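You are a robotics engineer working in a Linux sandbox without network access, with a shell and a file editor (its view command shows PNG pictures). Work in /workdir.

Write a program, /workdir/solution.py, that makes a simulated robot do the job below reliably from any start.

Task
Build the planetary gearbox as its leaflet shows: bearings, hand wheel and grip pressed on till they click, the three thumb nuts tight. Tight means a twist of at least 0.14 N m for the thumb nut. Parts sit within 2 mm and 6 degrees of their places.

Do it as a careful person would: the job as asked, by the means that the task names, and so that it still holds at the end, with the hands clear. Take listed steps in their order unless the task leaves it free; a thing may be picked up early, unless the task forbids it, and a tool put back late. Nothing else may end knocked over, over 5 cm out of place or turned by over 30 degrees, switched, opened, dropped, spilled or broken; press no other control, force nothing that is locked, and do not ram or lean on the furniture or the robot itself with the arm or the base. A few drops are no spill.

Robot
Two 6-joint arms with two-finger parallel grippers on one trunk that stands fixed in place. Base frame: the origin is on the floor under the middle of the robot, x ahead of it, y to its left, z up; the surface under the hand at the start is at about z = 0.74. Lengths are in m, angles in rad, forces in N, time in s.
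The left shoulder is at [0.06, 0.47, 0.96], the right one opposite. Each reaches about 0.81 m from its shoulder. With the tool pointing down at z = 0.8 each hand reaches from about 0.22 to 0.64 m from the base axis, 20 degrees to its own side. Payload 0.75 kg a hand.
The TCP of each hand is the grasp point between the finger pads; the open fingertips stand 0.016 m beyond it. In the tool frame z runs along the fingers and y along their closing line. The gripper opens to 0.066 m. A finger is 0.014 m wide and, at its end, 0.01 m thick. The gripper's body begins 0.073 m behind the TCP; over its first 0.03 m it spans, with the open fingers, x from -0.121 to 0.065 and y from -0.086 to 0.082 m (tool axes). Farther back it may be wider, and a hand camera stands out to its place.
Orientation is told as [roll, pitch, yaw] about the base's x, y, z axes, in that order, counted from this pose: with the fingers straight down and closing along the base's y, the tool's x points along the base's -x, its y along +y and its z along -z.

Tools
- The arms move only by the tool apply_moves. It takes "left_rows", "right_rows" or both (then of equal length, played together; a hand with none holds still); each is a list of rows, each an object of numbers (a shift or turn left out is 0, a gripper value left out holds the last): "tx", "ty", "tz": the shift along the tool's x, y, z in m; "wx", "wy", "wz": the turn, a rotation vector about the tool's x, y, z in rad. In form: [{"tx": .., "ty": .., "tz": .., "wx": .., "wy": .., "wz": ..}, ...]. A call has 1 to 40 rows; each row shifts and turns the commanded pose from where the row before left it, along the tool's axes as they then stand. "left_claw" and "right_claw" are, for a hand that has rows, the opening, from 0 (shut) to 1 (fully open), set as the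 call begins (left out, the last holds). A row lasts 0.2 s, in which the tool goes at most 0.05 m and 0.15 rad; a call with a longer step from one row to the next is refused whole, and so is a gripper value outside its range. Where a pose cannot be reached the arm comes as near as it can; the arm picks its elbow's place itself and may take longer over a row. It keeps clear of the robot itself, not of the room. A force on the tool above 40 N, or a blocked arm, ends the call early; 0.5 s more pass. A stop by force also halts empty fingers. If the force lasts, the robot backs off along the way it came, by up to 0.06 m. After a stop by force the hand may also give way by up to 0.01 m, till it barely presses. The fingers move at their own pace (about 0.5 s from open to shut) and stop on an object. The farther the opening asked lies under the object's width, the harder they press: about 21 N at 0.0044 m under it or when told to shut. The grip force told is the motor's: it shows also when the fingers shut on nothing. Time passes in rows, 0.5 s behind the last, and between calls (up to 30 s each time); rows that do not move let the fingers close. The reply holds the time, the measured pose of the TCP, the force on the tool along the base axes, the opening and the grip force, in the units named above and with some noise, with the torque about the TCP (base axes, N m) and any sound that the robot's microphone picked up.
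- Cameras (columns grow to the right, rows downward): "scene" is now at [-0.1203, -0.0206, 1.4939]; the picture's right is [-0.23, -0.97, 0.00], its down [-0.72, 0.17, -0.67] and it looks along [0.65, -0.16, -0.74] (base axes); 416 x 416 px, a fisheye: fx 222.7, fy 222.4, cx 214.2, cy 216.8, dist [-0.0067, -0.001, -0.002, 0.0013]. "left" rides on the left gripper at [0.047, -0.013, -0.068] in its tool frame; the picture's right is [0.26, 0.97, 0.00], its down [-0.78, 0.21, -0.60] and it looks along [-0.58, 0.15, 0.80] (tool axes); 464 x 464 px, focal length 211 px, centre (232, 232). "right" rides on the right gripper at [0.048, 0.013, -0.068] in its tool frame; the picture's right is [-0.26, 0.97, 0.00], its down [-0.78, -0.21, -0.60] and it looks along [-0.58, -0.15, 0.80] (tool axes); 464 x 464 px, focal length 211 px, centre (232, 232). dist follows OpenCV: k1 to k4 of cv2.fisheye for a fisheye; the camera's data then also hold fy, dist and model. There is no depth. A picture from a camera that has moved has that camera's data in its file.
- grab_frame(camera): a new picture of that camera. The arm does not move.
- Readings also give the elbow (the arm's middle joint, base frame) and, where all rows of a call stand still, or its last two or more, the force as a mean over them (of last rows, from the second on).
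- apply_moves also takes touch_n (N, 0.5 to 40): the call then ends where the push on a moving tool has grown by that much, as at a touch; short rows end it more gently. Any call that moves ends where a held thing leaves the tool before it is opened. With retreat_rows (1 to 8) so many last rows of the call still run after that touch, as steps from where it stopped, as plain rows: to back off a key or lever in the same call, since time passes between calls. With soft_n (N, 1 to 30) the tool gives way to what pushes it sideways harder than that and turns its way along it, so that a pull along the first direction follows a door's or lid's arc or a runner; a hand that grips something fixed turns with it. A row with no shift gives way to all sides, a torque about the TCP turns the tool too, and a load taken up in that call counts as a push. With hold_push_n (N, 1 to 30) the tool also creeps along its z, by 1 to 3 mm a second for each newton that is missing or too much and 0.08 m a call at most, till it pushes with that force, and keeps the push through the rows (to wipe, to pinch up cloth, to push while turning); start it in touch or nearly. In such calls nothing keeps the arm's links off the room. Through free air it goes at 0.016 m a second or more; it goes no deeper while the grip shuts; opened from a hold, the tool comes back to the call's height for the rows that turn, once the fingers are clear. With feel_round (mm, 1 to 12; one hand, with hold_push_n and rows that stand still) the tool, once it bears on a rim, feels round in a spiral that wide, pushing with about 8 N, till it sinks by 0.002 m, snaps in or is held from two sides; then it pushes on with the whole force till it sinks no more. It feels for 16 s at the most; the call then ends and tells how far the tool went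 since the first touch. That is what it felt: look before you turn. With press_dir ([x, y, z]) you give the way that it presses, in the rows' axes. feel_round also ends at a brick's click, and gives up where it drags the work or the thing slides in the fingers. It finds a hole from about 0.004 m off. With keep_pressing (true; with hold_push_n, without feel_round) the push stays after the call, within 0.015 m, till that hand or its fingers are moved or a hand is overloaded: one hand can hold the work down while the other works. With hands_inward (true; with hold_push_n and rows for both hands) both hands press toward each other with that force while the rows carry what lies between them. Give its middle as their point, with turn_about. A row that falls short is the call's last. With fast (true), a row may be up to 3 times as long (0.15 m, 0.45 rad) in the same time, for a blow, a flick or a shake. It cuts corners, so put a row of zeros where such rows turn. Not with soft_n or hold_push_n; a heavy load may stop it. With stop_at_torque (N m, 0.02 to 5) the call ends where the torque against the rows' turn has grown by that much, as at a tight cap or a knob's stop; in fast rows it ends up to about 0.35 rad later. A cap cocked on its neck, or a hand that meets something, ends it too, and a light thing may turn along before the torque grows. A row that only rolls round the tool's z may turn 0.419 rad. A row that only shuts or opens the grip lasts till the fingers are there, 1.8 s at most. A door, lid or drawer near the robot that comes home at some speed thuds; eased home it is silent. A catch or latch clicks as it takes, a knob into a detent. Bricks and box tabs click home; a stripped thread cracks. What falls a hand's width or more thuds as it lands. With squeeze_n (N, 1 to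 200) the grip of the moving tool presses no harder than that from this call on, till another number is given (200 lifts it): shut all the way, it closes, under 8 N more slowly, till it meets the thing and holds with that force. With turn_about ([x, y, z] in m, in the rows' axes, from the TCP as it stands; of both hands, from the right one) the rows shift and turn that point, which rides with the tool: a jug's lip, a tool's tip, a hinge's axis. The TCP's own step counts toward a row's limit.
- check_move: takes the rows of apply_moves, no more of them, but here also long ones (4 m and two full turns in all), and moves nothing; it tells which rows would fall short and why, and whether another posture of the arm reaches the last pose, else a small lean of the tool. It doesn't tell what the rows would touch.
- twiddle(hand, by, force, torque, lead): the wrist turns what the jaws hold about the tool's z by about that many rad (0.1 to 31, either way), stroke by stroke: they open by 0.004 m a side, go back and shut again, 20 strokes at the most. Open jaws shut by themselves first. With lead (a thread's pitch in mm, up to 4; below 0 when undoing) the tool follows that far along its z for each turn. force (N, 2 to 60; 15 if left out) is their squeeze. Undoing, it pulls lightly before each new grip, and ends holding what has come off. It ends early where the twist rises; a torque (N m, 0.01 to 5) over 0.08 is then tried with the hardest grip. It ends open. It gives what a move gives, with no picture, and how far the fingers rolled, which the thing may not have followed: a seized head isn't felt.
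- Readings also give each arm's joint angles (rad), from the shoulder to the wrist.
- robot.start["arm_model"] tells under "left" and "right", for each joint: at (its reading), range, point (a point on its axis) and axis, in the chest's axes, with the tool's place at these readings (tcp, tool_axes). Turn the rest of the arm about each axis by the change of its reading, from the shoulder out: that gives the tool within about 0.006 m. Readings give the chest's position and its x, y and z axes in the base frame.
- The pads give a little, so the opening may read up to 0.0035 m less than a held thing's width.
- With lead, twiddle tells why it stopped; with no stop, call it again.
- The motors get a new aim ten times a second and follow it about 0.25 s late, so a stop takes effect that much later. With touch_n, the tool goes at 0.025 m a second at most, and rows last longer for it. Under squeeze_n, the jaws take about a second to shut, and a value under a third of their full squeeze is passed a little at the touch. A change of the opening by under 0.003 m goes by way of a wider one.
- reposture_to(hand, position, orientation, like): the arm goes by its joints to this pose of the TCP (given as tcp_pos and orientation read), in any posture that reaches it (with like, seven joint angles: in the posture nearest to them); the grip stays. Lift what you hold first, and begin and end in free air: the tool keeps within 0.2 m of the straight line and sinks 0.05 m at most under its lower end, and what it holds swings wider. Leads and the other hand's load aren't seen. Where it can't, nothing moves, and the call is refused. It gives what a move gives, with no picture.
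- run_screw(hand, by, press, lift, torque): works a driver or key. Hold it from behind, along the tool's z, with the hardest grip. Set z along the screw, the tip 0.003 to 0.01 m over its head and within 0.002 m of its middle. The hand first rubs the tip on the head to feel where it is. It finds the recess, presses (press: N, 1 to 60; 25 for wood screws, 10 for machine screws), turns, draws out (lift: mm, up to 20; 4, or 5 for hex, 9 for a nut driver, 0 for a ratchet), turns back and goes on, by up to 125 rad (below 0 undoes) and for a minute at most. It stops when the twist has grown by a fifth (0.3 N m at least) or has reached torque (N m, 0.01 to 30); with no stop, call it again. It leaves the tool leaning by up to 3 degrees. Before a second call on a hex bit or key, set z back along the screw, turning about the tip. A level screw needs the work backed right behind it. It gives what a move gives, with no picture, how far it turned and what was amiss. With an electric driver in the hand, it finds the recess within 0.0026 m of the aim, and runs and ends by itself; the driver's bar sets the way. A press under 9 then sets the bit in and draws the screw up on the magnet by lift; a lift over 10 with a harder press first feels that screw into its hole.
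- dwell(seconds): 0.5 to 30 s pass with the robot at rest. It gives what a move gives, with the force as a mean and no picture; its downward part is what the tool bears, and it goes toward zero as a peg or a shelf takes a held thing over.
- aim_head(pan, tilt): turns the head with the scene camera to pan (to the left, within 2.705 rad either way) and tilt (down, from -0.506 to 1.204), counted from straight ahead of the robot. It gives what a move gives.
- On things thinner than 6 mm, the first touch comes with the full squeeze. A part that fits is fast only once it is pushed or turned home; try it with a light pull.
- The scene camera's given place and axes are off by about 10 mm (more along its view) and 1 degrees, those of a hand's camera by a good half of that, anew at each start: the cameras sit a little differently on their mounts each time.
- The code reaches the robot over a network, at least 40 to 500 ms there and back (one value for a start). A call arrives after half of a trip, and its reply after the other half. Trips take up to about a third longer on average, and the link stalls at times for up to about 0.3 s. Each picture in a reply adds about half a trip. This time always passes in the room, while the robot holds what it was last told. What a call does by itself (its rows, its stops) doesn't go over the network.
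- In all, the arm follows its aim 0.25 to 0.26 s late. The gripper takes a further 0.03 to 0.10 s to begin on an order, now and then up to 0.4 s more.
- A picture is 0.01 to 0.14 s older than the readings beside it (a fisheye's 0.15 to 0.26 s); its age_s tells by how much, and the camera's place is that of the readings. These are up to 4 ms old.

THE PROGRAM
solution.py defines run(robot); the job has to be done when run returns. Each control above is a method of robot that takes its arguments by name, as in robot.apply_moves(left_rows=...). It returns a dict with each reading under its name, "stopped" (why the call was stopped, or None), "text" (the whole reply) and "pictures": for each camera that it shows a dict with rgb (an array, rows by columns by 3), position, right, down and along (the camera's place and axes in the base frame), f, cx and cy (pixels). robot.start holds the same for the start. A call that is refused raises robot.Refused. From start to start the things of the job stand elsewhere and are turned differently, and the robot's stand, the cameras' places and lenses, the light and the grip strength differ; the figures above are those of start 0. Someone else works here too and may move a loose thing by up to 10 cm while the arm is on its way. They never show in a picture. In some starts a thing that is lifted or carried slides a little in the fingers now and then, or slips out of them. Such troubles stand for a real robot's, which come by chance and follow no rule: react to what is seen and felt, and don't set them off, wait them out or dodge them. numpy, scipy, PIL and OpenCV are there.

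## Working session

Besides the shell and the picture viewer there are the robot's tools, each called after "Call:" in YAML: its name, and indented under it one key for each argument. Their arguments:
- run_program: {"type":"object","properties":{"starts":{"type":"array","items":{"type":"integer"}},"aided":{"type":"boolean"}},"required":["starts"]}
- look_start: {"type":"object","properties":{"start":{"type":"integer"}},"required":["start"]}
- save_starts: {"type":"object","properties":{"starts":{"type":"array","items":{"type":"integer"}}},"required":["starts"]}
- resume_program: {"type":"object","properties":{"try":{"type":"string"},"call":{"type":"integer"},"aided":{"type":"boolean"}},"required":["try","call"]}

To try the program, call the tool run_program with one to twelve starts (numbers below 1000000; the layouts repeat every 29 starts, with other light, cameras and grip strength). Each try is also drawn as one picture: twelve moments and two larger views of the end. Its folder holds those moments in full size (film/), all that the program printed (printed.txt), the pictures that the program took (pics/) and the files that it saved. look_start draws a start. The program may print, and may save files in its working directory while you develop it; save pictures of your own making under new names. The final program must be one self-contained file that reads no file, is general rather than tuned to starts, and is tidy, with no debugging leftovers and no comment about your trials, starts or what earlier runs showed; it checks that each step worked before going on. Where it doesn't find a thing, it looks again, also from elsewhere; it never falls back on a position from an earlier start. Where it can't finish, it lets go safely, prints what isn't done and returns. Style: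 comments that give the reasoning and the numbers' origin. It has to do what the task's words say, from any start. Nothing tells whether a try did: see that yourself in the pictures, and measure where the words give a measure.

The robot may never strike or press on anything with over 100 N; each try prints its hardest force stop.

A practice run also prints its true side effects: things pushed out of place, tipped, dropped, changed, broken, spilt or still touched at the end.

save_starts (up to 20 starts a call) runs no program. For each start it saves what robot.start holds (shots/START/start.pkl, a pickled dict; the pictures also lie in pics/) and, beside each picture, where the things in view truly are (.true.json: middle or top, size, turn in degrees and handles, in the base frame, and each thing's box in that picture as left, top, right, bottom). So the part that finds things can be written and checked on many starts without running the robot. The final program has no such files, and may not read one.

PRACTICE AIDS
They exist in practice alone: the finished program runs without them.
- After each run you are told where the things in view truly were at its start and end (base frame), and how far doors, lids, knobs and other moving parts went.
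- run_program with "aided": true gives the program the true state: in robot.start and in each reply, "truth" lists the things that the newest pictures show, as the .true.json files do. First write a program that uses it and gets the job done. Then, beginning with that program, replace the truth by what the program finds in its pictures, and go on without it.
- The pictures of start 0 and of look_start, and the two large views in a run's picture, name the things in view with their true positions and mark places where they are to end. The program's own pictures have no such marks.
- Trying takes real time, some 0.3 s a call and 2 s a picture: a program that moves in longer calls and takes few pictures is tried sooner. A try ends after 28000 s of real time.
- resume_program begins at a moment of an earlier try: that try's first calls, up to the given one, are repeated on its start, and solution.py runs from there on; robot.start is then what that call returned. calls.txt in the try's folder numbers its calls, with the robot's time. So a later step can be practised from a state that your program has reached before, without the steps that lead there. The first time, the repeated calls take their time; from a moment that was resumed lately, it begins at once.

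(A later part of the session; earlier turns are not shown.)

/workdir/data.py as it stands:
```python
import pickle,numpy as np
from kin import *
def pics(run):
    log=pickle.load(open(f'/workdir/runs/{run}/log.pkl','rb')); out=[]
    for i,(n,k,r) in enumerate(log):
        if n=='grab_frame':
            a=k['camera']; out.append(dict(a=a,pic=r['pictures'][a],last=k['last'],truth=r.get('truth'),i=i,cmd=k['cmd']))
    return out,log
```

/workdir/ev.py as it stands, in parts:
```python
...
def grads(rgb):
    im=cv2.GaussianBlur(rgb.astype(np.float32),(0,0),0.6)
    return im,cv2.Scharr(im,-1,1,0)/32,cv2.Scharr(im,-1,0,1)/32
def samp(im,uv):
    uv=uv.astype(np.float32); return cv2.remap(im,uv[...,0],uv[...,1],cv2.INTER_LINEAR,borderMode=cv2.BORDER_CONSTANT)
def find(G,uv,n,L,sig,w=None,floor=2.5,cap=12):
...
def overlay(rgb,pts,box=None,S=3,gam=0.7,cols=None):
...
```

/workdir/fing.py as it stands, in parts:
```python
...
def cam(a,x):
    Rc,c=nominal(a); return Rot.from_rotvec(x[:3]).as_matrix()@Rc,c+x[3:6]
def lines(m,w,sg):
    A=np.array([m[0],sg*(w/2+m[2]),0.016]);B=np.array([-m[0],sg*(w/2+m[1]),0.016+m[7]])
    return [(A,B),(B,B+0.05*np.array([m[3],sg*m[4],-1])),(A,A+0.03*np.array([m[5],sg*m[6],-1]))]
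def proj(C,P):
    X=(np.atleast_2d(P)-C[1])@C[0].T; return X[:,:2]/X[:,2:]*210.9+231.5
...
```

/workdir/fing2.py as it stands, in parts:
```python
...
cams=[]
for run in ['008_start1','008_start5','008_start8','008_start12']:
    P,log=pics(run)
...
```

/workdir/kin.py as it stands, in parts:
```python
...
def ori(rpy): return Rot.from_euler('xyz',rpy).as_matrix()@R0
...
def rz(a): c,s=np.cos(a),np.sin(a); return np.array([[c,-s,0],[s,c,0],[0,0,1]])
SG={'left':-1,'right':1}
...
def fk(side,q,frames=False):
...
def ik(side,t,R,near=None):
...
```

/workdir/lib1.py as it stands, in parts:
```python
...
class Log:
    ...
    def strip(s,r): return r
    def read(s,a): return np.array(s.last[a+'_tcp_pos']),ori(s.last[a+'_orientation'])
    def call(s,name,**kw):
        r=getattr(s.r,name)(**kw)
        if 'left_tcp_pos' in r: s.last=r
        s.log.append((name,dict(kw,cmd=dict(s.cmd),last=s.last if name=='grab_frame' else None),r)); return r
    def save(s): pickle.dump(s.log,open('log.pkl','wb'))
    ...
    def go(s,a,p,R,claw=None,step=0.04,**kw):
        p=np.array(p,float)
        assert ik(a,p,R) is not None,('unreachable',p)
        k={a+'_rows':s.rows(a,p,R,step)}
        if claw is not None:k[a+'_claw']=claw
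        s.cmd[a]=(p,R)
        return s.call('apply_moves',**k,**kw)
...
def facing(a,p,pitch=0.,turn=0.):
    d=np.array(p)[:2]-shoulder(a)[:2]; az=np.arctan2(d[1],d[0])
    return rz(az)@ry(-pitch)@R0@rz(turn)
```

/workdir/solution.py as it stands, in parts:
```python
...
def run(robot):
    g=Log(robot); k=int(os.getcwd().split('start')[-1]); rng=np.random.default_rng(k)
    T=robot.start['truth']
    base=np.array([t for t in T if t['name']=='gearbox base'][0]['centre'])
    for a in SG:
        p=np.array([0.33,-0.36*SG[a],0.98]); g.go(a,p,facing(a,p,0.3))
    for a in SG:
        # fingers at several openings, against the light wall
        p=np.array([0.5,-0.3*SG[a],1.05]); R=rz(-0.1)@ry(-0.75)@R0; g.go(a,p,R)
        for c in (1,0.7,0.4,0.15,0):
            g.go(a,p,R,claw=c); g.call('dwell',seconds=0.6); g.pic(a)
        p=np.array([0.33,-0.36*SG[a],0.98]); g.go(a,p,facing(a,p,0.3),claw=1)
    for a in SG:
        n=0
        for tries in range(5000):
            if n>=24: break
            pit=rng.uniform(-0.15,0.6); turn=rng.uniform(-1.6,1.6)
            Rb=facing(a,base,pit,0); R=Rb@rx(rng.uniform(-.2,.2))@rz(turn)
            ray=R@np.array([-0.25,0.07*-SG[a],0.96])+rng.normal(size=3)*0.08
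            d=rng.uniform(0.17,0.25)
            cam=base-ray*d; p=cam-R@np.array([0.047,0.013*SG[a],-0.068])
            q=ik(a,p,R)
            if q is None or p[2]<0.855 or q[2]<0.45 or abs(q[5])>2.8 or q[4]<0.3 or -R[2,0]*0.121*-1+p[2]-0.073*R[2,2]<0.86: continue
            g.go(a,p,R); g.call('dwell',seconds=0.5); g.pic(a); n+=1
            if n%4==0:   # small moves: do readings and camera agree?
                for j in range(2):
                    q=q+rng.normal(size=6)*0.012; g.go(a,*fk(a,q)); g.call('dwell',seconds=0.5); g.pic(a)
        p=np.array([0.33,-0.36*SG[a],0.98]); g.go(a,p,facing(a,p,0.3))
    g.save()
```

View /workdir/v/a.png

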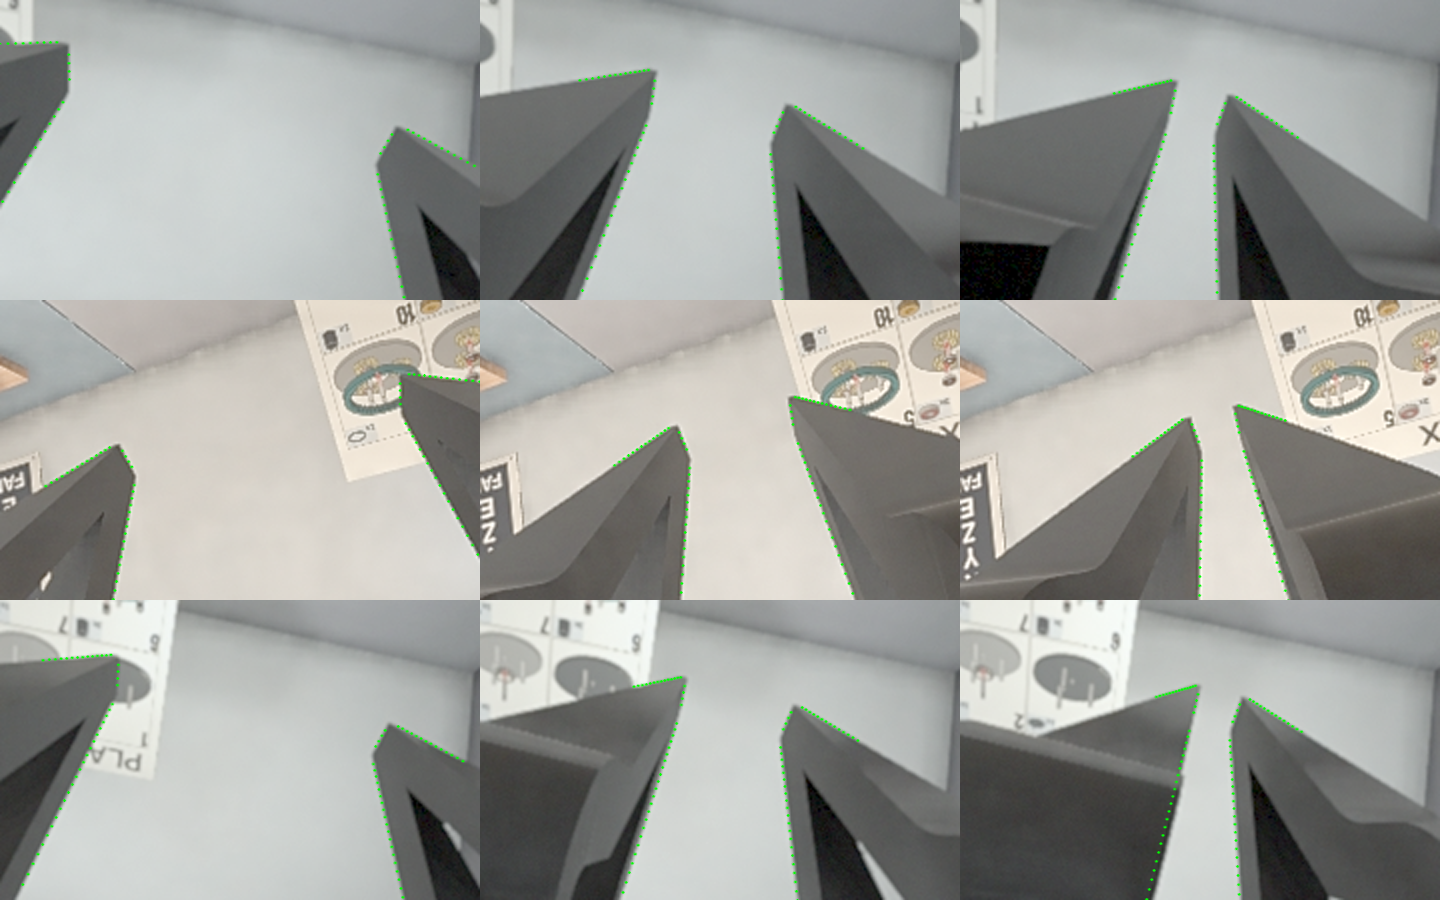

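```bash
cd /workdir && cat > fing3.py <<'E'
from fing import *
from ev import *
m=np.load('fing.npz')['m']
def pts(m,w):
    P=[];T=[]
    for sg in (-1,1):
        for k,(a,b) in enumerate(lines(m,w,sg)):
            t=[np.linspace(.25,.75,4),np.linspace(.06,.9,24),np.linspace(.08,.62,14)][k]
            P.append(a+t[:,None]*(b-a)); T.append(np.tile((b-a)*sg*(1 if k<2 else -1),(len(t),1)))
    return np.vstack(P),np.vstack(T)
def uvn(C,P,T):
    uv=proj(C,P); t=proj(C,P+1e-3*T)-uv; t/=np.linalg.norm(t,axis=1)[:,None]
    return uv,np.c_[-t[:,1],t[:,0]]
def mount(a,rgb,w):
    G=grads(rgb);P,T=pts(m,w)
    gx=cv2.GaussianBlur(G[1].mean(2),(0,0),2);gy=cv2.GaussianBlur(G[2].mean(2),(0,0),2)
    D=np.mgrid[-16:13:1.5,-14:15:1.5,-15:15:1.5].reshape(3,-1).T*1e-3
    C=cam(a,np.zeros(6)); _,n=uvn(C,P,T)
    uv=proj(C,(P[None]-D[:,None]).reshape(-1,3)).reshape(len(D),-1,2)
    s=np.clip(samp(gx,uv)*n[:,0]+samp(gy,uv)*n[:,1],-5,10).sum(1)
    x=np.r_[0,0,0,D[s.argmax()]]
    for L,sig in [(8,5),(5,3),(3,2),(2,1)]:
        uv,n=uvn(cam(a,x),P,T); off,wt=find(G,uv,n,L,sig,np.ones(3)/3); z=uv+off[:,None]*n
        def res(x):
            uv,n=uvn(cam(a,x),P,T); return np.r_[((z-uv)*n).sum(1)*(wt>.2)/.3,x/[.01,.01,.01,.005,.005,.005]]
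        s=least_squares(res,x,x_scale=.01,loss='soft_l1');x=s.x
    return x,np.median(abs(s.fun))*.3
if __name__=='__main__':
  for a in SG:
    X=[]
    for i in range(20):
        d=pickle.load(open(f'shots/{i}/start.pkl','rb')); x,r=mount(a,d['pictures'][a]['rgb'],d[a+'_grip_width']); X.append(np.r_[x*1e3,r])
    X=np.array(X); print(a,X.mean(0).round(2),X.std(0).round(2),X[:,6].max(),abs(X).max(0).round(1)); print(X[[1,5,8,12]].round(1))
E
python3 fing3.py
```

```text
left [-1.56 -7.81  1.98 -4.54 -0.76 -1.37  0.07] [ 4.62 10.99  7.84  4.44  3.31  6.42  0.02] 0.129889238049151 [13.2 48.3 17.6 12.7  6.4 12.4  0.1]
[[  0.4 -12.8  -4.   -3.8  -4.   -9.3   0.1]
 [  8.3 -13.3  -9.5  -1.3  -4.6  -6.1   0.1]
 [  0.4  -6.    0.1  -9.8   3.    5.8   0.1]
 [ -4.1  -1.4  -2.5   0.9  -6.4  -6.5   0.1]]
right [-4.04  1.28  3.98 -4.47 -0.82  1.71  0.07] [ 6.21 11.82 10.44  2.82  4.08  4.64  0.01] 0.09400094866194315 [13.7 25.4 34.6 10.5  7.   9.   0.1]
[[ 8.1 11.5 -8.5 -3.5  0.2  0.   0.1]
 [-4.5  1.3 14.5 -2.5 -2.1  4.4  0.1]
 [-9.  16.5 -1.6 -0.7 -1.  -4.4  0.1]
 [-8.4 16.7  1.1 -5.9  2.7 -0.4  0.1]]
```

```bash
cd /workdir
cat > shp.py <<'E'
import numpy as np,cv2
from ev import *
from scipy.spatial.transform import Rotation as Rot
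class Shape:
    def __init__(s): s.P=np.zeros((0,3)); s.T=np.zeros((0,3)); s.id=np.zeros(0,int); s.limbs=[]; s.solids=[]; s.n=0
    def add(s,P,T): s.P=np.vstack([s.P,P]); s.T=np.vstack([s.T,T]); s.id=np.r_[s.id,np.full(len(P),s.n)]; s.n+=1
    def circle(s,x,y,z,r,n):
        a=np.arange(n)*2*np.pi/n; s.add(np.c_[x+r*np.cos(a),y+r*np.sin(a),np.full(n,z)],np.c_[-np.sin(a),np.cos(a),np.zeros(n)])
    def limb(s,x,y,z0,z1,r,n): s.limbs.append((x,y,z0,z1,r,n,s.n)); s.n+=1
    def solid(s,x,y,z0,z1,r,ri=0): s.solids.append((x,y,z0,z1,r,ri))
    def edges(s,eye):
        P,T,I=[s.P],[s.T],[s.id]
        for x,y,z0,z1,r,n,i in s.limbs:
            d=eye[:2]-(x,y); D=np.hypot(*d); a0=np.arctan2(d[1],d[0]); da=np.arccos(min(1,r/D))
            for sg in (-1,1):
                a=a0+sg*da; P.append(np.c_[np.full(n,x+r*np.cos(a)),np.full(n,y+r*np.sin(a)),z0+(z1-z0)*(np.arange(n)+.5)/n]); T.append(np.tile([0,0,-sg],(n,1))); I.append(np.full(n,i))
        return np.vstack(P),np.vstack(T).astype(float),np.concatenate(I)
    def hidden(s,P,eye,eps=0.0002):
        S=np.array(s.solids); d=eye-P; dz=np.where(abs(d[:,2])<1e-9,1e-9,d[:,2])[:,None]
        a=(S[:,2]+eps/2-P[:,2:])/dz; b=(S[:,3]-eps/2-P[:,2:])/dz
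        t0=np.clip(np.minimum(a,b),0,1); t1=np.clip(np.maximum(a,b),0,1)
        ox=P[:,:1]-S[:,0]; oy=P[:,1:2]-S[:,1]; dx=d[:,:1]; dy=d[:,1:2]
        tm=np.clip(-(ox*dx+oy*dy)/(dx*dx+dy*dy+1e-12),t0,t1)
        rad=lambda t:np.hypot(ox+t*dx,oy+t*dy)
        return ((t1>t0)&(rad(tm)<S[:,4]-eps/4)&(np.maximum(rad(t0),rad(t1))>S[:,5]+eps/4)).any(1)
def project(R,t,P,f=210.9):
    X=P@R.T+t; return X[...,:2]/X[...,2:]*f+231.5
def uvn(R,t,P,T):
    uv=project(R,t,P); d=project(R,t,P+1e-4*T)-uv; d/=np.linalg.norm(d,axis=1)[:,None]+1e-12
    return uv,np.c_[-d[:,1],d[:,0]]
def fingermask(C,w,grow=4):
    mk=np.zeros((464,464),np.uint8)
    for sg in (-1,1):
        y=w/2
        V=np.array([[.005,y,.016],[-.005,y,.016],[-.005-.361*.07,y+.0984*.07,-.054],[.005+.167*.05,y+.519*.05,-.034],[.005+.167*.05,y+.003,-.034],[-.03,y+.04,-.054]])*[1,sg,1]
        V2=np.array([[.012,y+.003,-.022],[.012,y+.022,-.016],[.013,y+.045,-.03],[.015,y+.05,-.054],[.015,y+.004,-.054],[-.03,y+.05,-.054],[-.03,y+.007,-.054]])*[1,sg,1]
        for U in (V,V2):
            X=(U-C[1])@C[0].T; uv=X[:,:2]/np.maximum(X[:,2:],0.004)*210.9+231.5
            cv2.fillConvexPoly(mk,cv2.convexHull(uv.astype(np.int32)),1)
    return cv2.dilate(mk,np.ones((2*grow+1,)*2,np.uint8))
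def ok(uv,mask,m=4):
    i=np.clip(np.round(uv).astype(int),0,463); return (uv>m).all(1)&(uv<463-m).all(1)&(mask[i[:,1],i[:,0]]==0)
def gn(R,t,P,T,z,wt,prior=None,iters=3,c=0.6):
    for _ in range(iters):
        X=P@R.T+t; uv,n=uvn(R,t,P,T); r=((z-uv)*n).sum(1)
        g=np.c_[n,-(n*X[:,:2]).sum(1)/X[:,2]]*210.9/X[:,2:]
        J=np.c_[np.cross(X-t,g),g]; w=wt/(1+(r/c)**2)/0.3**2
        H=J.T@(J*w[:,None]); b=J.T@(w*r)
        Hp=H.copy()
        if prior:
            Rp,tp,W=prior; e=np.r_[Rot.from_matrix(Rp@R.T).as_rotvec(),tp-t]; Hp=H+W; b=b+W@e
        d=np.linalg.solve(Hp,b); R=Rot.from_rotvec(d[:3]).as_matrix()@R; t=t+d[3:]
    return R,t,H,r
E
cat > basefit.py <<'E'
from data import *
from shp import *
import fing,fing3,sys
from scipy.optimize import least_squares
np.set_printoptions(precision=2,suppress=True,linewidth=200)
def base(p):
    t,Rp,rp,rt,zt,Rb,zs,zc,rc,z0=p*1e-3; s=Shape()
    s.circle(0,0,t,.075,120); s.circle(0,0,z0,Rb,90); s.solid(0,0,0,t,.075)
    for k in range(3):
        a=np.pi/2+k*2*np.pi/3; x,y=Rp*np.cos(a),Rp*np.sin(a)
        s.limb(x,y,t+.003,.05,rp,10); s.circle(x,y,zt,rt,14); s.circle(x,y,zs,rp,14); s.circle(x,y,t,rp,12); s.solid(x,y,t,zs,rp); s.solid(x,y,zs,zt,rt)
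    s.circle(0,0,zc,rc,12); s.circle(0,0,t,rp,12); s.solid(0,0,t,zc-.001,rp)
    return s
p=np.array([8,37.5,4,3,61,75,60,17,3,0.])
def fit(s,G,mask,R,t,sched):
    for L,sig in sched:
        eye=-R.T@t; P,T,I=s.edges(eye); uv,n=uvn(R,t,P,T); v=ok(uv,mask)&~s.hidden(P,eye)
        off,wt=find(G,uv[v],n[v],L,sig); z=uv[v]+off[:,None]*n[v]
        R,t,H,r=gn(R,t,P[v],T[v],z,wt,(R,t,np.diag([1/.05**2]*3+[1/.01**2]*3)),c=sig/2)
    return R,t,H,(v,z,wt,r)
def coarse(s,G,mask,R,t):
    lum=np.log(cv2.GaussianBlur(G[0].mean(2),(0,0),1.5)+10); gx=cv2.Scharr(lum,-1,1,0)/32*(1-mask);gy=cv2.Scharr(lum,-1,0,1)/32*(1-mask)
    eye=-R.T@t; P,T,I=s.edges(eye); v=(I==0); P,T=P[v],T[v]; best=(-9,)
    for w in np.mgrid[-.14:.141:.007,-.14:.141:.007].reshape(2,-1).T:
      Q=Rot.from_rotvec(np.r_[w,0]).as_matrix()
      for k in (0.93,.965,1,1.035,1.07):
        uv,n=uvn(Q@R,Q@t*k,P,T); sc=np.clip(samp(gx,uv[None])[0]*n[:,0]+samp(gy,uv[None])[0]*n[:,1],-.02,.06).sum()
        if sc>best[0]: best=(sc,Q@R,Q@t*k)
    return best[1:]
if __name__=='__main__':
  D=[]
  for run in ['008_start1','008_start5','008_start8','008_start12']:
    P,log=pics(run); b=[t for t in log[0][2]['truth'] if t['name']=='gearbox base'][0]
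    Rb=rz(np.radians(b['yaw'])); tb=np.r_[b['centre'][:2],0.748]
    C={a:fing.cam(a,fing3.mount(a,[q for q in P if q['a']==a][0]['pic']['rgb'],0.0661)[0]) for a in SG}
    for q in P[10:]:
        a=q['a']; tt,Rt=np.array(q['last'][a+'_tcp_pos']),ori(q['last'][a+'_orientation'])
        Rc=C[a][0]@Rt.T; c=tt+Rt@(C[a][1]+[0.0045,0,0])
        G=grads(q['pic']['rgb']); mask=fingermask(C[a],.066); s=base(p)
        R,t=coarse(s,G,mask,Rc@Rb,Rc@(tb-c))
        R,t,H,o=fit(s,G,mask,R,t,[(10,6),(8,5),(6,4),(5,3),(4,2),(3,1.5),(2,1),(2,1)])
        D.append(dict(run=run,a=a,R=R,t=t,H=H,C=C[a],Rb=Rb,tb=tb,last=q['last'],rgb=q['pic']['rgb'],cmd=q['cmd'],q=np.mean((abs(o[3])<.7)*(o[2]>0))))
    print(np.array([d['q'] for d in D[-72:]]))
  pickle.dump(D,open('basefit.pkl','wb'))
  out=[]
  for d in D[::24]:
    eye=-d['R'].T@d['t']; P,T,I=s.edges(eye); uv=project(d['R'],d['t'],P); v=ok(uv,fingermask(d['C'],.066))&~s.hidden(P,eye)
    c=project(d['R'],d['t'],np.array([0,0,.02])).astype(int); out.append(overlay(d['rgb'],[uv[v]],(c[0]-110,c[1]-110,c[0]+110,c[1]+110),1.6,.7))
  cv2.imwrite('v/a.png',np.vstack([np.hstack(out[i:i+4]) for i in (0,4,8)]))
E
time python3 basefit.py
```

```text
[0.75 0.77 0.8  0.7  0.7  0.74 0.6  0.71 0.74 0.67 0.69 0.68 0.62 0.66 0.76 0.62 0.6  0.6  0.61 0.7  0.64 0.69 0.74 0.77 0.68 0.64 0.77 0.7  0.7  0.61 0.67 0.69 0.65 0.76 0.77 0.75 0.69 0.64 0.77
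 0.61 0.59 0.62 0.77 0.68 0.7  0.7  0.72 0.72 0.78 0.63 0.86 0.7  0.69 0.68 0.76 0.72 0.67 0.73 0.73 0.74 0.7  0.74 0.76 0.67 0.66 0.66 0.64 0.65 0.68 0.64 0.64 0.69]
[0.61 0.72 0.61 0.78 0.79 0.77 0.75 0.75 0.67 0.73 0.73 0.65 0.66 0.74 0.73 0.63 0.63 0.68 0.62 0.63 0.59 0.79 0.8  0.76 0.71 0.69 0.67 0.67 0.71 0.73 0.58 0.73 0.71 0.7  0.72 0.69 0.63 0.69 0.65
 0.73 0.68 0.68 0.63 0.68 0.62 0.69 0.7  0.7  0.72 0.64 0.68 0.7  0.72 0.72 0.62 0.63 0.72 0.66 0.67 0.66 0.72 0.49 0.62 0.55 0.54 0.53 0.59 0.71 0.63 0.57 0.59 0.57]
[0.76 0.68 0.6  0.49 0.47 0.53 0.71 0.65 0.59 0.6  0.53 0.55 0.58 0.76 0.65 0.6  0.63 0.62 0.62 0.75 0.54 0.6  0.62 0.65 0.61 0.71 0.65 0.67 0.68 0.67 0.61 0.62 0.76 0.74 0.73 0.76 0.68 0.52 0.71
 0.65 0.67 0.69 0.75 0.62 0.71 0.68 0.76 0.75 0.69 0.56 0.73 0.63 0.66 0.68 0.75 0.59 0.69 0.62 0.61 0.6  0.64 0.59 0.74 0.68 0.65 0.66 0.67 0.72 0.69 0.52 0.53 0.56]
[0.71 0.69 0.62 0.6  0.62 0.62 0.59 0.58 0.76 0.63 0.6  0.6  0.58 0.74 0.48 0.54 0.5  0.56 0.54 0.74 0.84 0.7  0.7  0.74 0.69 0.55 0.7  0.71 0.75 0.71 0.44 0.78 0.7  0.71 0.72 0.71 0.73 0.59 0.62
 0.58 0.56 0.58 0.57 0.66 0.64 0.64 0.68 0.64 0.59 0.58 0.55 0.7  0.7  0.7  0.56 0.65 0.57 0.7  0.7  0.73 0.52 0.69 0.59 0.59 0.61 0.58 0.66 0.62 0.57 0.59 0.59 0.6 ]
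real	3m42.861s
user	3m40.366s
sys	0m3.959s
```

View /workdir/v/a.png

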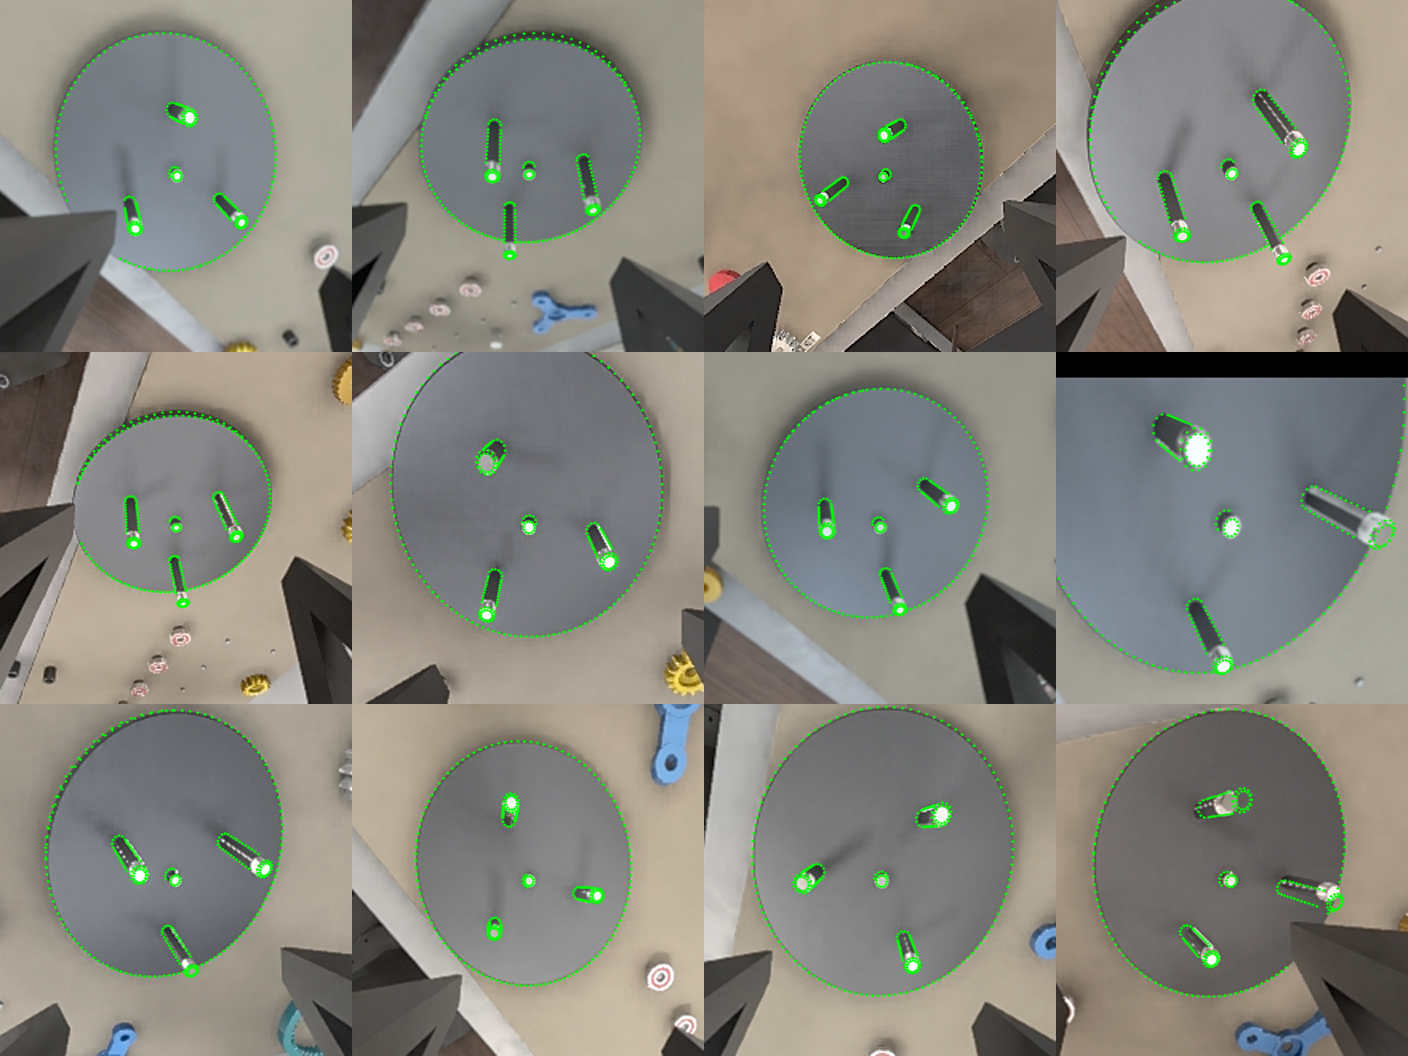

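```bash
cd /workdir && cat > basefit2.py <<'E'
from basefit import *
D=pickle.load(open('basefit.pkl','rb'))
def refine(make,p,items,fitf,iters=4,step=0.01,damp=1.):
    for it in range(iters):
        s=make(p); A=np.eye(len(p))*damp; b=np.zeros(len(p)); S=[make(p+step*e) for e in np.eye(len(p))]; rs=[]
        for d in items:
            R,t,H,(v,z,wt,r)=fitf(s,d); d['R'],d['t'],d['H']=R,t,H; d['q']=np.mean((abs(r)<.7)*(wt>0)); 
            eye=-R.T@t; P,T,I=s.edges(eye); P,T=P[v],T[v]; uv,n=uvn(R,t,P,T); r=((z-uv)*n).sum(1); X=P@R.T+t
            g=np.c_[n,-(n*X[:,:2]).sum(1)/X[:,2]]*210.9/X[:,2:]; J=np.c_[np.cross(X-t,g),g]
            K=np.array([((project(R,t,q.edges(eye)[0][v])-uv)*n).sum(1)/step for q in S]).T
            w=wt/(1+(r/.5)**2)/.09; Hi=np.linalg.inv(J.T@(J*w[:,None])+d.get('W',np.eye(6)*1e-3)); B=K.T@(J*w[:,None])
            A+=K.T@(K*w[:,None])-B@Hi@B.T; b+=K.T@(w*r)-B@Hi@J.T@(w*r); rs.append(np.c_[I[v],r,wt])
        p=p+np.linalg.solve(A,b)*1.3; print(p,np.mean([d['q'] for d in items]))
    rs=np.vstack(rs); print([(int(i),round(np.median(abs(rs[rs[:,0]==i,1])),2),round(np.mean(rs[rs[:,0]==i,2]),2)) for i in np.unique(rs[:,0])])
    return p
if __name__=='__main__':
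  def ff(s,d): return fit(s,grads(d['rgb']),fingermask(d['C'],.066),d['R'],d['t'],[(3,1.5),(2,1)])
  p=refine(base,p,[d for d in D[::2] if d['q']>.6],ff,7)
  s=base(p)
  for d in D:
    G=grads(d['rgb']);mk=fingermask(d['C'],.066)
    R,t,H,o=fit(s,G,mk,d['R'],d['t'],[(6,4),(4,2),(3,1.5),(2,1),(2,1)]); d.update(R=R,t=t,H=H,q=np.mean((abs(o[3])<.7)*(o[2]>0)))
  pickle.dump(D,open('basefit2.pkl','wb')); np.save('basep.npy',p)
  for d in D[::9]:
    a=d['a']; Rc=d['R']@d['Rb'].T; c=d['tb']-Rc.T@d['t']; Rt=Rc.T@d['C'][0]; tt=c-Rt@(d['C'][1]+[.0045,0,0])
    R0_=ori(d['last'][a+'_orientation'])
    print(d['run'][4:],a[0],'q%.2f'%d['q'],jq(d['last'],a),'dp',(tt-d['last'][a+'_tcp_pos'])*1e3,'dR',np.degrees(Rot.from_matrix(Rt@R0_.T).as_rotvec()))
E
time python3 basefit2.py
```

```text
[ 9.53 37.76  3.75  3.1  60.17 74.59 59.18 17.61  3.42 -0.5 ] 0.6922890407151636
[ 9.96 37.83  3.63  3.15 59.89 74.59 58.97 17.68  3.48 -0.5 ] 0.7984583214924145
[10.08 37.84  3.56  3.17 59.74 74.59 58.98 17.69  3.49 -0.5 ] 0.8100440061517701
[10.12 37.84  3.52  3.18 59.64 74.59 59.06 17.66  3.5  -0.5 ] 0.8157409034132136
[10.11 37.84  3.48  3.19 59.58 74.59 59.15 17.64  3.5  -0.5 ] 0.8220958808822629
[10.09 37.83  3.46  3.19 59.55 74.59 59.22 17.62  3.5  -0.5 ] 0.8244748906216527
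[10.07 37.82  3.44  3.19 59.53 74.59 59.27 17.6   3.5  -0.5 ] 0.8263049613081629
[(0, np.float64(0.16), np.float64(0.55)), (2, np.float64(0.49), np.float64(0.58)), (3, np.float64(0.3), np.float64(0.7)), (4, np.float64(0.39), np.float64(0.71)), (5, np.float64(0.27), np.float64(0.55)), (6, np.float64(0.37), np.float64(0.61)), (7, np.float64(0.24), np.float64(0.75)), (8, np.float64(0.36), np.float64(0.75)), (9, np.float64(0.27), np.float64(0.57)), (10, np.float64(0.43), np.float64(0.61)), (11, np.float64(0.27), np.float64(0.72)), (12, np.float64(0.37), np.float64(0.73)), (13, np.float64(0.27), np.float64(0.56)), (14, np.float64(0.22), np.float64(0.82)), (15, np.float64(0.47), np.float64(0.61))]
start1 l q0.83 [ 1.06  0.45  1.42 -0.18  1.05 -1.29] dp [-2.    0.07  1.97] dR [-0.57  0.86 -1.41]
start1 l q0.91 [ 0.86  0.27  1.78  0.24  0.82 -1.02] dp [-1.25  1.38  2.63] dR [-1.81 -0.34 -0.77]
start1 l q0.90 [ 1.11  0.34  1.75 -0.2   0.58 -0.46] dp [-1.23  0.94  1.43] dR [-0.9  -0.13 -0.74]
start1 l q0.82 [0.94 0.45 1.6  0.17 0.8  0.26] dp [0.04 0.73 3.52] dR [-1.35 -0.13 -0.79]
start1 r q0.84 [ 1.04  0.54  1.44  0.04  0.85 -1.51] dp [ 0.35 -0.45 -1.11] dR [-0.28  0.59  1.72]
start1 r q0.85 [ 1.06  0.21  1.84 -0.1   0.64 -0.94] dp [ 1.76 -1.16 -1.7 ] dR [-0.38  0.29  1.73]
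start1 r q0.83 [ 1.1   0.79  0.81 -0.18  1.5  -0.61] dp [ 0.44 -0.71 -1.04] dR [-0.53  0.74  1.9 ]
start1 r q0.91 [ 1.17  0.3   1.89 -0.4   0.43  1.32] dp [ 2.23 -1.84 -0.47] dR [-0.82 -0.57  1.43]
start5 l q0.89 [ 1.06  0.31  1.81 -0.03  0.56 -0.93] dp [ 3.79  5.91 -3.78] dR [ 2.47  1.73 -1.53]
start5 l q0.86 [1.03 0.47 1.51 0.06 0.99 0.85] dp [ 1.85  6.61 -4.22] dR [ 0.42  0.37 -1.41]
start5 l q0.86 [0.9  0.21 1.93 0.33 0.56 0.12] dp [ 0.24  5.06 -4.26] dR [ 0.05  1.34 -2.14]
start5 l q0.80 [ 1.11  0.44  1.6  -0.23  0.76  1.04] dp [ 3.83  7.16 -2.77] dR [ 1.07  0.47 -0.98]
start5 r q0.72 [ 1.03  0.2   2.05 -0.03  0.34 -1.36] dp [-1.15  2.02 -3.94] dR [-0.79 -0.43  0.8 ]
start5 r q0.74 [ 0.99  0.05  1.98 -0.01  0.55 -0.48] dp [ 0.45  1.46 -3.78] dR [-0.69 -0.57  0.86]
start5 r q0.74 [ 0.96  0.24  1.97  0.41  0.42 -1.98] dp [-2.08  2.11 -4.16] dR [-0.82 -0.12  1.05]
start5 r q0.82 [ 1.11  0.34  1.92 -0.17  0.44  1.09] dp [-0.46  1.13 -2.72] dR [-0.86 -0.82  0.64]
start8 l q0.85 [ 0.94  0.62  1.15 -0.07  1.28 -1.55] dp [ 0.41  0.26 -0.4 ] dR [ 0.91 -0.3  -0.99]
start8 l q0.71 [ 0.98  0.87  0.9  -0.13  1.4   0.56] dp [ 0.7  -0.1  -0.61] dR [ 0.63 -0.71 -1.01]
start8 l q0.69 [ 1.18  0.41  1.53 -0.36  0.86  1.84] dp [-1.22  0.41 -0.69] dR [ 0.48 -1.29 -1.66]
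start8 l q0.74 [0.89 0.51 1.39 0.2  0.97 1.09] dp [ 0.08  0.27 -0.52] dR [ 0.77 -0.78 -1.18]
start8 r q0.78 [ 0.98  0.75  1.01 -0.06  1.23  0.15] dp [-3.45  4.12  2.06] dR [2.04 0.28 0.76]
start8 r q0.78 [0.86 0.89 0.85 0.17 1.41 0.84] dp [-2.55  3.82  2.35] dR [ 2.53 -0.23  0.3 ]
start8 r q0.73 [ 0.94  0.9   0.57  0.01  1.74 -0.12] dp [-4.61  4.07  2.66] dR [2.14 0.68 0.82]
start8 r q0.85 [ 0.89  0.99  0.57  0.13  1.64 -0.14] dp [-3.57  3.04  1.77] dR [3.03 0.26 0.82]
start12 l q0.74 [ 1.07  0.59  1.08 -0.13  1.45 -1.29] dp [-1.82 -8.56 -3.34] dR [ 1.19 -4.71 -1.19]
start12 l q0.71 [ 0.98  0.28  1.95 -0.11  0.45  1.39] dp [ -5.26 -10.01  -0.59] dR [ 0.99 -3.42 -3.63]
start12 l q0.79 [ 1.05  0.32  1.86 -0.39  0.64  0.7 ] dp [ -4.49 -10.89   1.33] dR [ 0.45 -3.32 -3.85]
start12 l q0.88 [ 1.07  0.56  1.1  -0.09  1.49 -0.2 ] dp [-0.64 -7.64 -4.09] dR [ 0.82 -4.92 -1.25]
start12 r q0.87 [0.98 0.72 1.02 0.19 1.16 0.43] dp [-0.65  0.61  1.36] dR [ 2.98  2.27 -5.06]
start12 r q0.76 [ 0.97  0.74  0.96  0.09  1.33 -1.28] dp [-2.01  1.27  0.15] dR [ 3.11  2.41 -5.11]
start12 r q0.70 [ 1.14  0.56  1.45 -0.22  0.81 -0.98] dp [-2.45 -1.04 -1.96] dR [ 3.5   2.67 -5.76]
start12 r q0.75 [ 0.86  0.41  1.52  0.26  0.92 -1.41] dp [-0.63  9.8   9.8 ] dR [ 0.34  2.33 -6.19]
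real	0m26.231s
user	0m20.295s
sys	0m6.075s
```

```bash
cd /workdir && cat > kinfit.py <<'E'
from data import *
from scipy.optimize import least_squares
import sys
np.set_printoptions(precision=2,suppress=True,linewidth=220)
D=pickle.load(open('basefit2.pkl','rb'))
for d in D: d.pop('rgb')
def grav(a,q):
    t,R,pts,ax=fk(a,q,True); e,w=pts[2],pts[3]
    M=[(1,.8,(pts[1]+e)/2),(2,.8,(e+w)/2),(4,.9,w+R[:,2]*.08)]
    return np.array([sum(np.cross(c-pts[j],[0,0,-9.8*m])@ax[j] for k,m,c in M if j<=k+1 and (k==4 or j<=k)) for j in range(6)])
for d in D:
    a=d['a']; d['qr']=ik(a,np.array(d['last'][a+'_tcp_pos']),ori(d['last'][a+'_orientation'])); d['g']=grav(a,d['qr'])
    d['e']=ik(a,*d['cmd'][a])-d['qr']
def resid(d,x,mode):
    a=d['a']; q=d['qr']+x[:6]
    if 'g' in mode: q=q+x[15:21]*d['g']/np.array([1,4,3,.3,.7,1])
    if 'e' in mode: q=q+x[21:27]*d['e']/0.01
    t,R=fk(a,q)
    if 'w' in mode: R=Rot.from_rotvec(x[27:30]).as_matrix()@R; t=t+x[30:33]
    t=t+R@x[9:12]; R=R@Rot.from_rotvec(x[12:15]).as_matrix()
    Rb=rz(x[8])@d['Rb']; tb=d['tb']+[x[6],x[7],0]
    Rc=d['C'][0]@R.T; c=t+R@(d['C'][1]+[.0045,0,0])
    Rp,tp=Rc@Rb,Rc@(tb-c)
    return np.r_[Rc.T@Rot.from_matrix(d['R']@Rp.T).as_rotvec(),Rc.T@(d['t']-tp)]
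sig=np.r_[[.05]*6,.0004,.0004,.005,[.003]*3,[.01]*3,[.03]*6,[.01]*6,[.05]*3,[.01]*3]
if __name__=='__main__':
 for run in ['008_start1','008_start5','008_start8','008_start12']:
  for a in SG:
    S=[d for d in D if d['run']==run and d['a']==a and d['q']>.66]
    for mode in sys.argv[1:]:
        f=lambda x:np.r_[np.concatenate([resid(d,x,mode)/np.r_[[.004]*3,[.0007]*3] for d in S]),x/sig]
        s=least_squares(f,np.zeros(33),x_scale=sig,loss='soft_l1'); r=np.array([resid(d,s.x,mode) for d in S]); x=s.x*1e3
        print(run[4:],a[0],len(S),mode,'mad mrad/mm',1.48*np.median(abs(r),0)*1e3,'off',x[:6].round(),'tool',x[9:15].round(1),'g',x[15:21].round(),'e',x[21:27].round(1) if 'e' in mode else '',x[27:].round() if 'w' in mode else '')
E
time python3 kinfit.py o g ge gw
```

```text
start1 l 36 o mad mrad/mm [3.3  3.74 1.25 0.46 0.36 0.51] off [ -6. -12.  12.  27. -15. -41.] tool [-0.4 -0.   0.5  1.7 -2.7  1.3] g [0. 0. 0. 0. 0. 0.] e  
start1 l 36 g mad mrad/mm [3.35 3.44 1.33 0.36 0.33 0.43] off [ -8. -26.  24.  27. -16. -41.] tool [-0.4 -0.1  1.8  1.9 -2.4  1.3] g [-0.  4. -5.  2.  3.  0.] e  
start1 l 36 ge mad mrad/mm [3.29 3.34 1.36 0.29 0.29 0.38] off [ -8. -26.  23.  27. -16. -42.] tool [-0.4 -0.1  1.8  1.8 -2.5  1.3] g [-0.  4. -3.  2.  3. -0.] e [0.9 0.2 0.6 1.2 0.2 0.2] 
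start1 l 36 gw mad mrad/mm [3.35 2.7  1.63 0.46 0.29 0.42] off [-20. -16.   9.  30. -11. -40.] tool [-0.6 -0.1 -1.7  1.  -1.5  1.3] g [-0.  2. -4. -3. -0.  0.] e  [  3.  -1. -12.  -7.  -1.  -5.]
start1 r 36 o mad mrad/mm [3.02 2.94 2.8  0.4  0.4  0.85] off [ -1.   3.  -7.   3.  16. -17.] tool [-0.3 -0.   1.  -0.7 -5.2 -0.7] g [0. 0. 0. 0. 0. 0.] e  
start1 r 36 g mad mrad/mm [2.93 3.04 3.39 0.44 0.38 0.7 ] off [ -1.   7. -21.   4.  15. -18.] tool [-0.3 -0.1  0.5 -0.3 -5.2 -0.7] g [-0. -1. 11. -1. -0.  0.] e  
start1 r 36 ge mad mrad/mm [2.68 2.7  3.24 0.51 0.33 0.68] off [ -1.   7. -20.   4.  15. -16.] tool [-0.3 -0.1  0.4 -0.1 -5.1 -0.6] g [ 0. -2. 10. -1. -1.  0.] e [-0.4  0.   0.2 -1.   0.6  0.6] 
start1 r 36 gw mad mrad/mm [2.2  2.65 2.98 0.45 0.36 0.71] off [ 15.  -5. -13.  -2.  17. -23.] tool [-0.3 -0.1 -0.2  0.8 -5.1 -0.8] g [ 0.  1. 10. -1. -2. -0.] e  [ 4.  7. -6.  8. -2. -2.]
start5 l 35 o mad mrad/mm [1.91 4.09 1.93 0.5  0.54 0.8 ] off [ -7.   6.  -9.  -5.  38. -19.] tool [ 0.6  1.   0.9 24.2 -5.   0.7] g [0. 0. 0. 0. 0. 0.] e  
start5 l 35 g mad mrad/mm [2.07 3.88 1.91 0.48 0.46 0.67] off [ -8.  11.  -0.  -5.  39. -19.] tool [ 0.6  0.9  0.8 24.4 -5.2  0.7] g [ 0. -2. -9. -1. -1.  0.] e  
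start5 l 35 ge mad mrad/mm [2.09 4.26 2.58 0.39 0.44 0.55] off [ -8.  13.  -4.  -5.  39. -19.] tool [ 0.6  0.9  0.4 24.3 -5.4  0.8] g [ 0. -2. -7. -2. -1. -0.] e [-0.5  0.1  1.   0.5  1.7  1.5] 
start5 l 35 gw mad mrad/mm [1.71 3.66 1.87 0.48 0.46 0.68] off [ -2.  -4.   8.  -4.  39. -18.] tool [ 0.6  0.9  0.7 24.2 -5.1  0.7] g [  0.   1. -10.  -1.  -1.  -0.] e  [ 2.  1. -3.  4.  0. -3.]
start5 r 35 o mad mrad/mm [2.42 1.63 4.46 0.34 0.66 0.58] off [  7.   5.  -3. -25.   7.   9.] tool [-0.4  0.2  1.3 -0.7 -3.2  0.4] g [0. 0. 0. 0. 0. 0.] e  
start5 r 35 g mad mrad/mm [2.41 1.67 4.53 0.28 0.44 0.75] off [  7.   9.   1. -25.   7.  10.] tool [-0.4  0.2  1.3 -0.6 -3.1  0.4] g [-0. -1. -6. -1.  3.  0.] e  
start5 r 35 ge mad mrad/mm [2.25 1.38 4.02 0.26 0.47 0.69] off [  7.   9.   2. -26.   7.   9.] tool [-0.3  0.2  1.2 -0.4 -3.3  0.3] g [ 0. -1. -7. -2.  2. -0.] e [-0.   0.1  1.   0.7  1.4 -1.3] 
start5 r 35 gw mad mrad/mm [2.49 2.13 4.48 0.39 0.37 0.65] off [ 13.   6.   1. -27.  11.  10.] tool [-0.4  0.1 -0.4 -1.3 -3.   0.4] g [-0. -0. -3.  1. -2. -0.] e  [ 5. -2. -8.  3.  1. -1.]
start8 l 36 o mad mrad/mm [2.19 4.36 2.82 0.63 0.37 0.55] off [  5.   3.  -0. -17.   0.  -8.] tool [-0.3 -0.2 -0.7  1.9 -2.9  0.3] g [0. 0. 0. 0. 0. 0.] e  
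start8 l 36 g mad mrad/mm [2.44 4.42 2.85 0.63 0.32 0.43] off [  5.   5.  -4. -17.   1.  -8.] tool [-0.2 -0.2 -0.6  1.9 -3.   0.3] g [-0. -1.  3.  1.  0.  0.] e  
start8 l 36 ge mad mrad/mm [2.56 4.66 2.79 0.64 0.33 0.5 ] off [  6.   3.  -8. -17.   1.  -7.] tool [-0.3 -0.2 -0.5  2.1 -3.1  0.3] g [0. 0. 6. 0. 2. 0.] e [ 1.3 -0.1 -0.   1.1  0.5  0.5] 
start8 l 36 gw mad mrad/mm [1.8  4.61 3.06 0.28 0.27 0.61] off [  8. -11.   6. -15.   3.  -6.] tool [-0.3  0.  -2.7  3.2 -3.2  0.3] g [-0.  3. -9. -3. -1. -0.] e  [12.  3.  1.  1.  2. -8.]
start8 r 36 o mad mrad/mm [3.29 2.15 3.96 0.32 0.35 1.05] off [  2.  -2.  -3.  32. -20. -27.] tool [-0.3  0.1  0.  -1.  -3.7 -1. ] g [0. 0. 0. 0. 0. 0.] e  
start8 r 36 g mad mrad/mm [4.17 2.57 3.86 0.43 0.33 0.91] off [ -2. -31.  18.  32. -21. -29.] tool [ 0.   0.1  2.1 -1.4 -4.8 -1. ] g [ 0.  7. -4.  5. -2.  0.] e  
start8 r 36 ge mad mrad/mm [3.92 2.33 3.84 0.37 0.36 0.84] off [ -2. -29.  16.  32. -21. -30.] tool [ 0.1  0.1  2.1 -1.3 -4.7 -1. ] g [-0.  7. -2.  5. -2.  0.] e [ 0.2  0.   0.6 -0.5  1.3 -0.6] 
start8 r 36 gw mad mrad/mm [4.05 2.8  3.52 0.4  0.25 0.7 ] off [ -3. -18.   5.  23. -16. -38.] tool [-0.3  0.2 -0.4 -0.1 -3.5 -1.2] g [-0.  5. -8.  1.  4. -0.] e  [  5.  12. -20.  -5.  -2.  -4.]
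start12 l 34 o mad mrad/mm [3.33 3.51 3.52 0.36 0.62 1.01] off [ 31.   8.  -0. -74. -27.   9.] tool [-0.8 -1.  -0.1 -3.7 -1.3 -0.3] g [0. 0. 0. 0. 0. 0.] e  
start12 l 34 g mad mrad/mm [2.73 2.87 2.99 0.45 0.54 1.01] off [ 32.  -3.  13. -75. -28.   9.] tool [-0.8 -1.1  0.9 -3.1 -0.6 -0.4] g [-0.  4. -9.  1.  7.  0.] e  
start12 l 34 ge mad mrad/mm [2.72 2.72 3.27 0.37 0.62 0.99] off [ 32.  -4.  13. -75. -27.  10.] tool [-0.7 -1.   1.  -3.3 -0.9 -0.4] g [  0.   5. -10.   1.   8.  -0.] e [-0.1 -0.   0.1  1.7  1.8  1.1] 
start12 l 34 gw mad mrad/mm [2.68 4.16 3.2  0.36 0.56 0.91] off [ 20. -11.  10. -64. -27.  21.] tool [-0.6 -0.5 -0.   0.1 -2.5 -0.8] g [ 0.  6. -7. -1.  8.  0.] e  [ 15. -11. -15.  -5.  -3.  -4.]
start12 r 31 o mad mrad/mm [1.92 4.74 5.07 0.31 0.47 0.31] off [-13.  -6.  11.  55. -27.  48.] tool [-0.4  0.1  2.1  1.  -6.2  1.4] g [0. 0. 0. 0. 0. 0.] e  
start12 r 31 g mad mrad/mm [2.36 4.35 5.8  0.32 0.46 0.39] off [-13. -11.  16.  55. -28.  49.] tool [-0.4  0.2  1.9  1.2 -6.2  1.4] g [-0.  2. -2. -2. -0.  0.] e  
start12 r 31 ge mad mrad/mm [2.01 4.46 6.31 0.35 0.36 0.38] off [-13. -14.  22.  55. -29.  49.] tool [-0.4  0.2  2.2  0.8 -6.2  1.4] g [ 0.  3. -7. -2.  1.  0.] e [-0.3 -0.  -0.6  0.  -1.8  1.2] 
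start12 r 31 gw mad mrad/mm [2.76 3.21 4.8  0.36 0.25 0.29] off [-18.  12.  -4.  58. -26.  54.] tool [-0.6  0.1  0.5 -0.2 -5.6  1.5] g [ 0. -2.  2. -3.  4.  0.] e  [ 1. -8. -3. -4. -4.  2.]
real	1m40.351s
user	1m40.301s
sys	0m0.229s
```

```bash
cd /workdir
cat >> lib1.py <<'E'
def qrows(g,a,qs):
    rows=[];p0,Ra=g.cmd[a]
    for q in qs:
        p,R=fk(a,q); t=Ra.T@(p-p0); w=Rot.from_matrix(Ra.T@R).as_rotvec()
        rows.append({k:float(v) for k,v in zip(('tx','ty','tz','wx','wy','wz'),np.r_[t,w])}); p0,Ra=p,R
    g.cmd[a]=(p0,Ra); return rows
def qgo(g,a,qs,**kw): return g.call('apply_moves',**{a+'_rows':qrows(g,a,qs)},**kw)
E
cat > solution.py <<'E'
import sys,time,os
sys.path.insert(0,'/workdir')
from lib1 import *
def run(robot):
    g=Log(robot); k=int(os.getcwd().split('start')[-1]); rng=np.random.default_rng(k)
    for a in SG:
        p=np.array([0.33,-0.4*SG[a],0.98]); g.go(a,p,facing(a,p,0.3))
    a='left' if k%2 else 'right'
    r=g.call('apply_moves',**{a+'_rows':[dict(tz=-0.004)]*5},touch_n=0.5); print(r['stopped'])
    if r['stopped']: g.cmd[a]=g.read(a)
    else: g.cmd[a]=(g.cmd[a][0]-g.cmd[a][1][:,2]*0.02,g.cmd[a][1])
    out=[]
    for pose in range(3):
        p0=np.array([[.4,.08,.88],[.35,.25,.88],[.45,.0,.88]][pose])*[1,-SG[a],1]; pit=[0,0,.4][pose]
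        g.go(a,p0+[0,0,.03],facing(a,p0,pit))
        for i in range(10):
          for pat in range(5):
            p=p0+rng.normal(size=3)*.003; R=facing(a,p0,pit,.5); q=ik(a,p,R); up=ik(a,p+[0,0,.035],R)-q
            side=np.array([.015,0,0,.025,0,.025]); db=np.array([.006,.03,.012,.010,.012,.010])
            qs=[q+up*1.3+side]*2
            if pat==0: qs+=[q+up*(1-t)+side*max(0,1-2*t) for t in np.arange(1,7)/6]
            if pat==1: qs+=[q+up*(1-t)+side*(1-t) for t in np.arange(1,3)/2]
            if pat==2: qs+=[q+up*(1-t)+side*(1-t) for t in np.arange(1,13)/12]
            if pat==3: qs+=[q+up*.3]+[q+db*1.5*(-1)**j*(1-j/8) for j in range(9)]
            if pat==4: qs+=[q+up*(1-t)+db*[1,0,1,1,1,1]*2*(-1)**j*(1-t) for j,t in enumerate(np.arange(1,11)/10)]
            qgo(g,a,qs); rec=[ik(a,*g.read(a))-q]
            g.call('dwell',seconds=.5); rec.append(ik(a,*g.read(a))-q)
            if pat==0:
                for j in range(1,4):
                    q2=ik(a,p-[0,0,.003*j],R); qgo(g,a,[q2]); rec.append(ik(a,*g.read(a))-q2)
            out.append((a,pose,pat,q,rec))
    pickle.dump(out,open('out.pkl','wb'))
E
```

```text
(no output)
```

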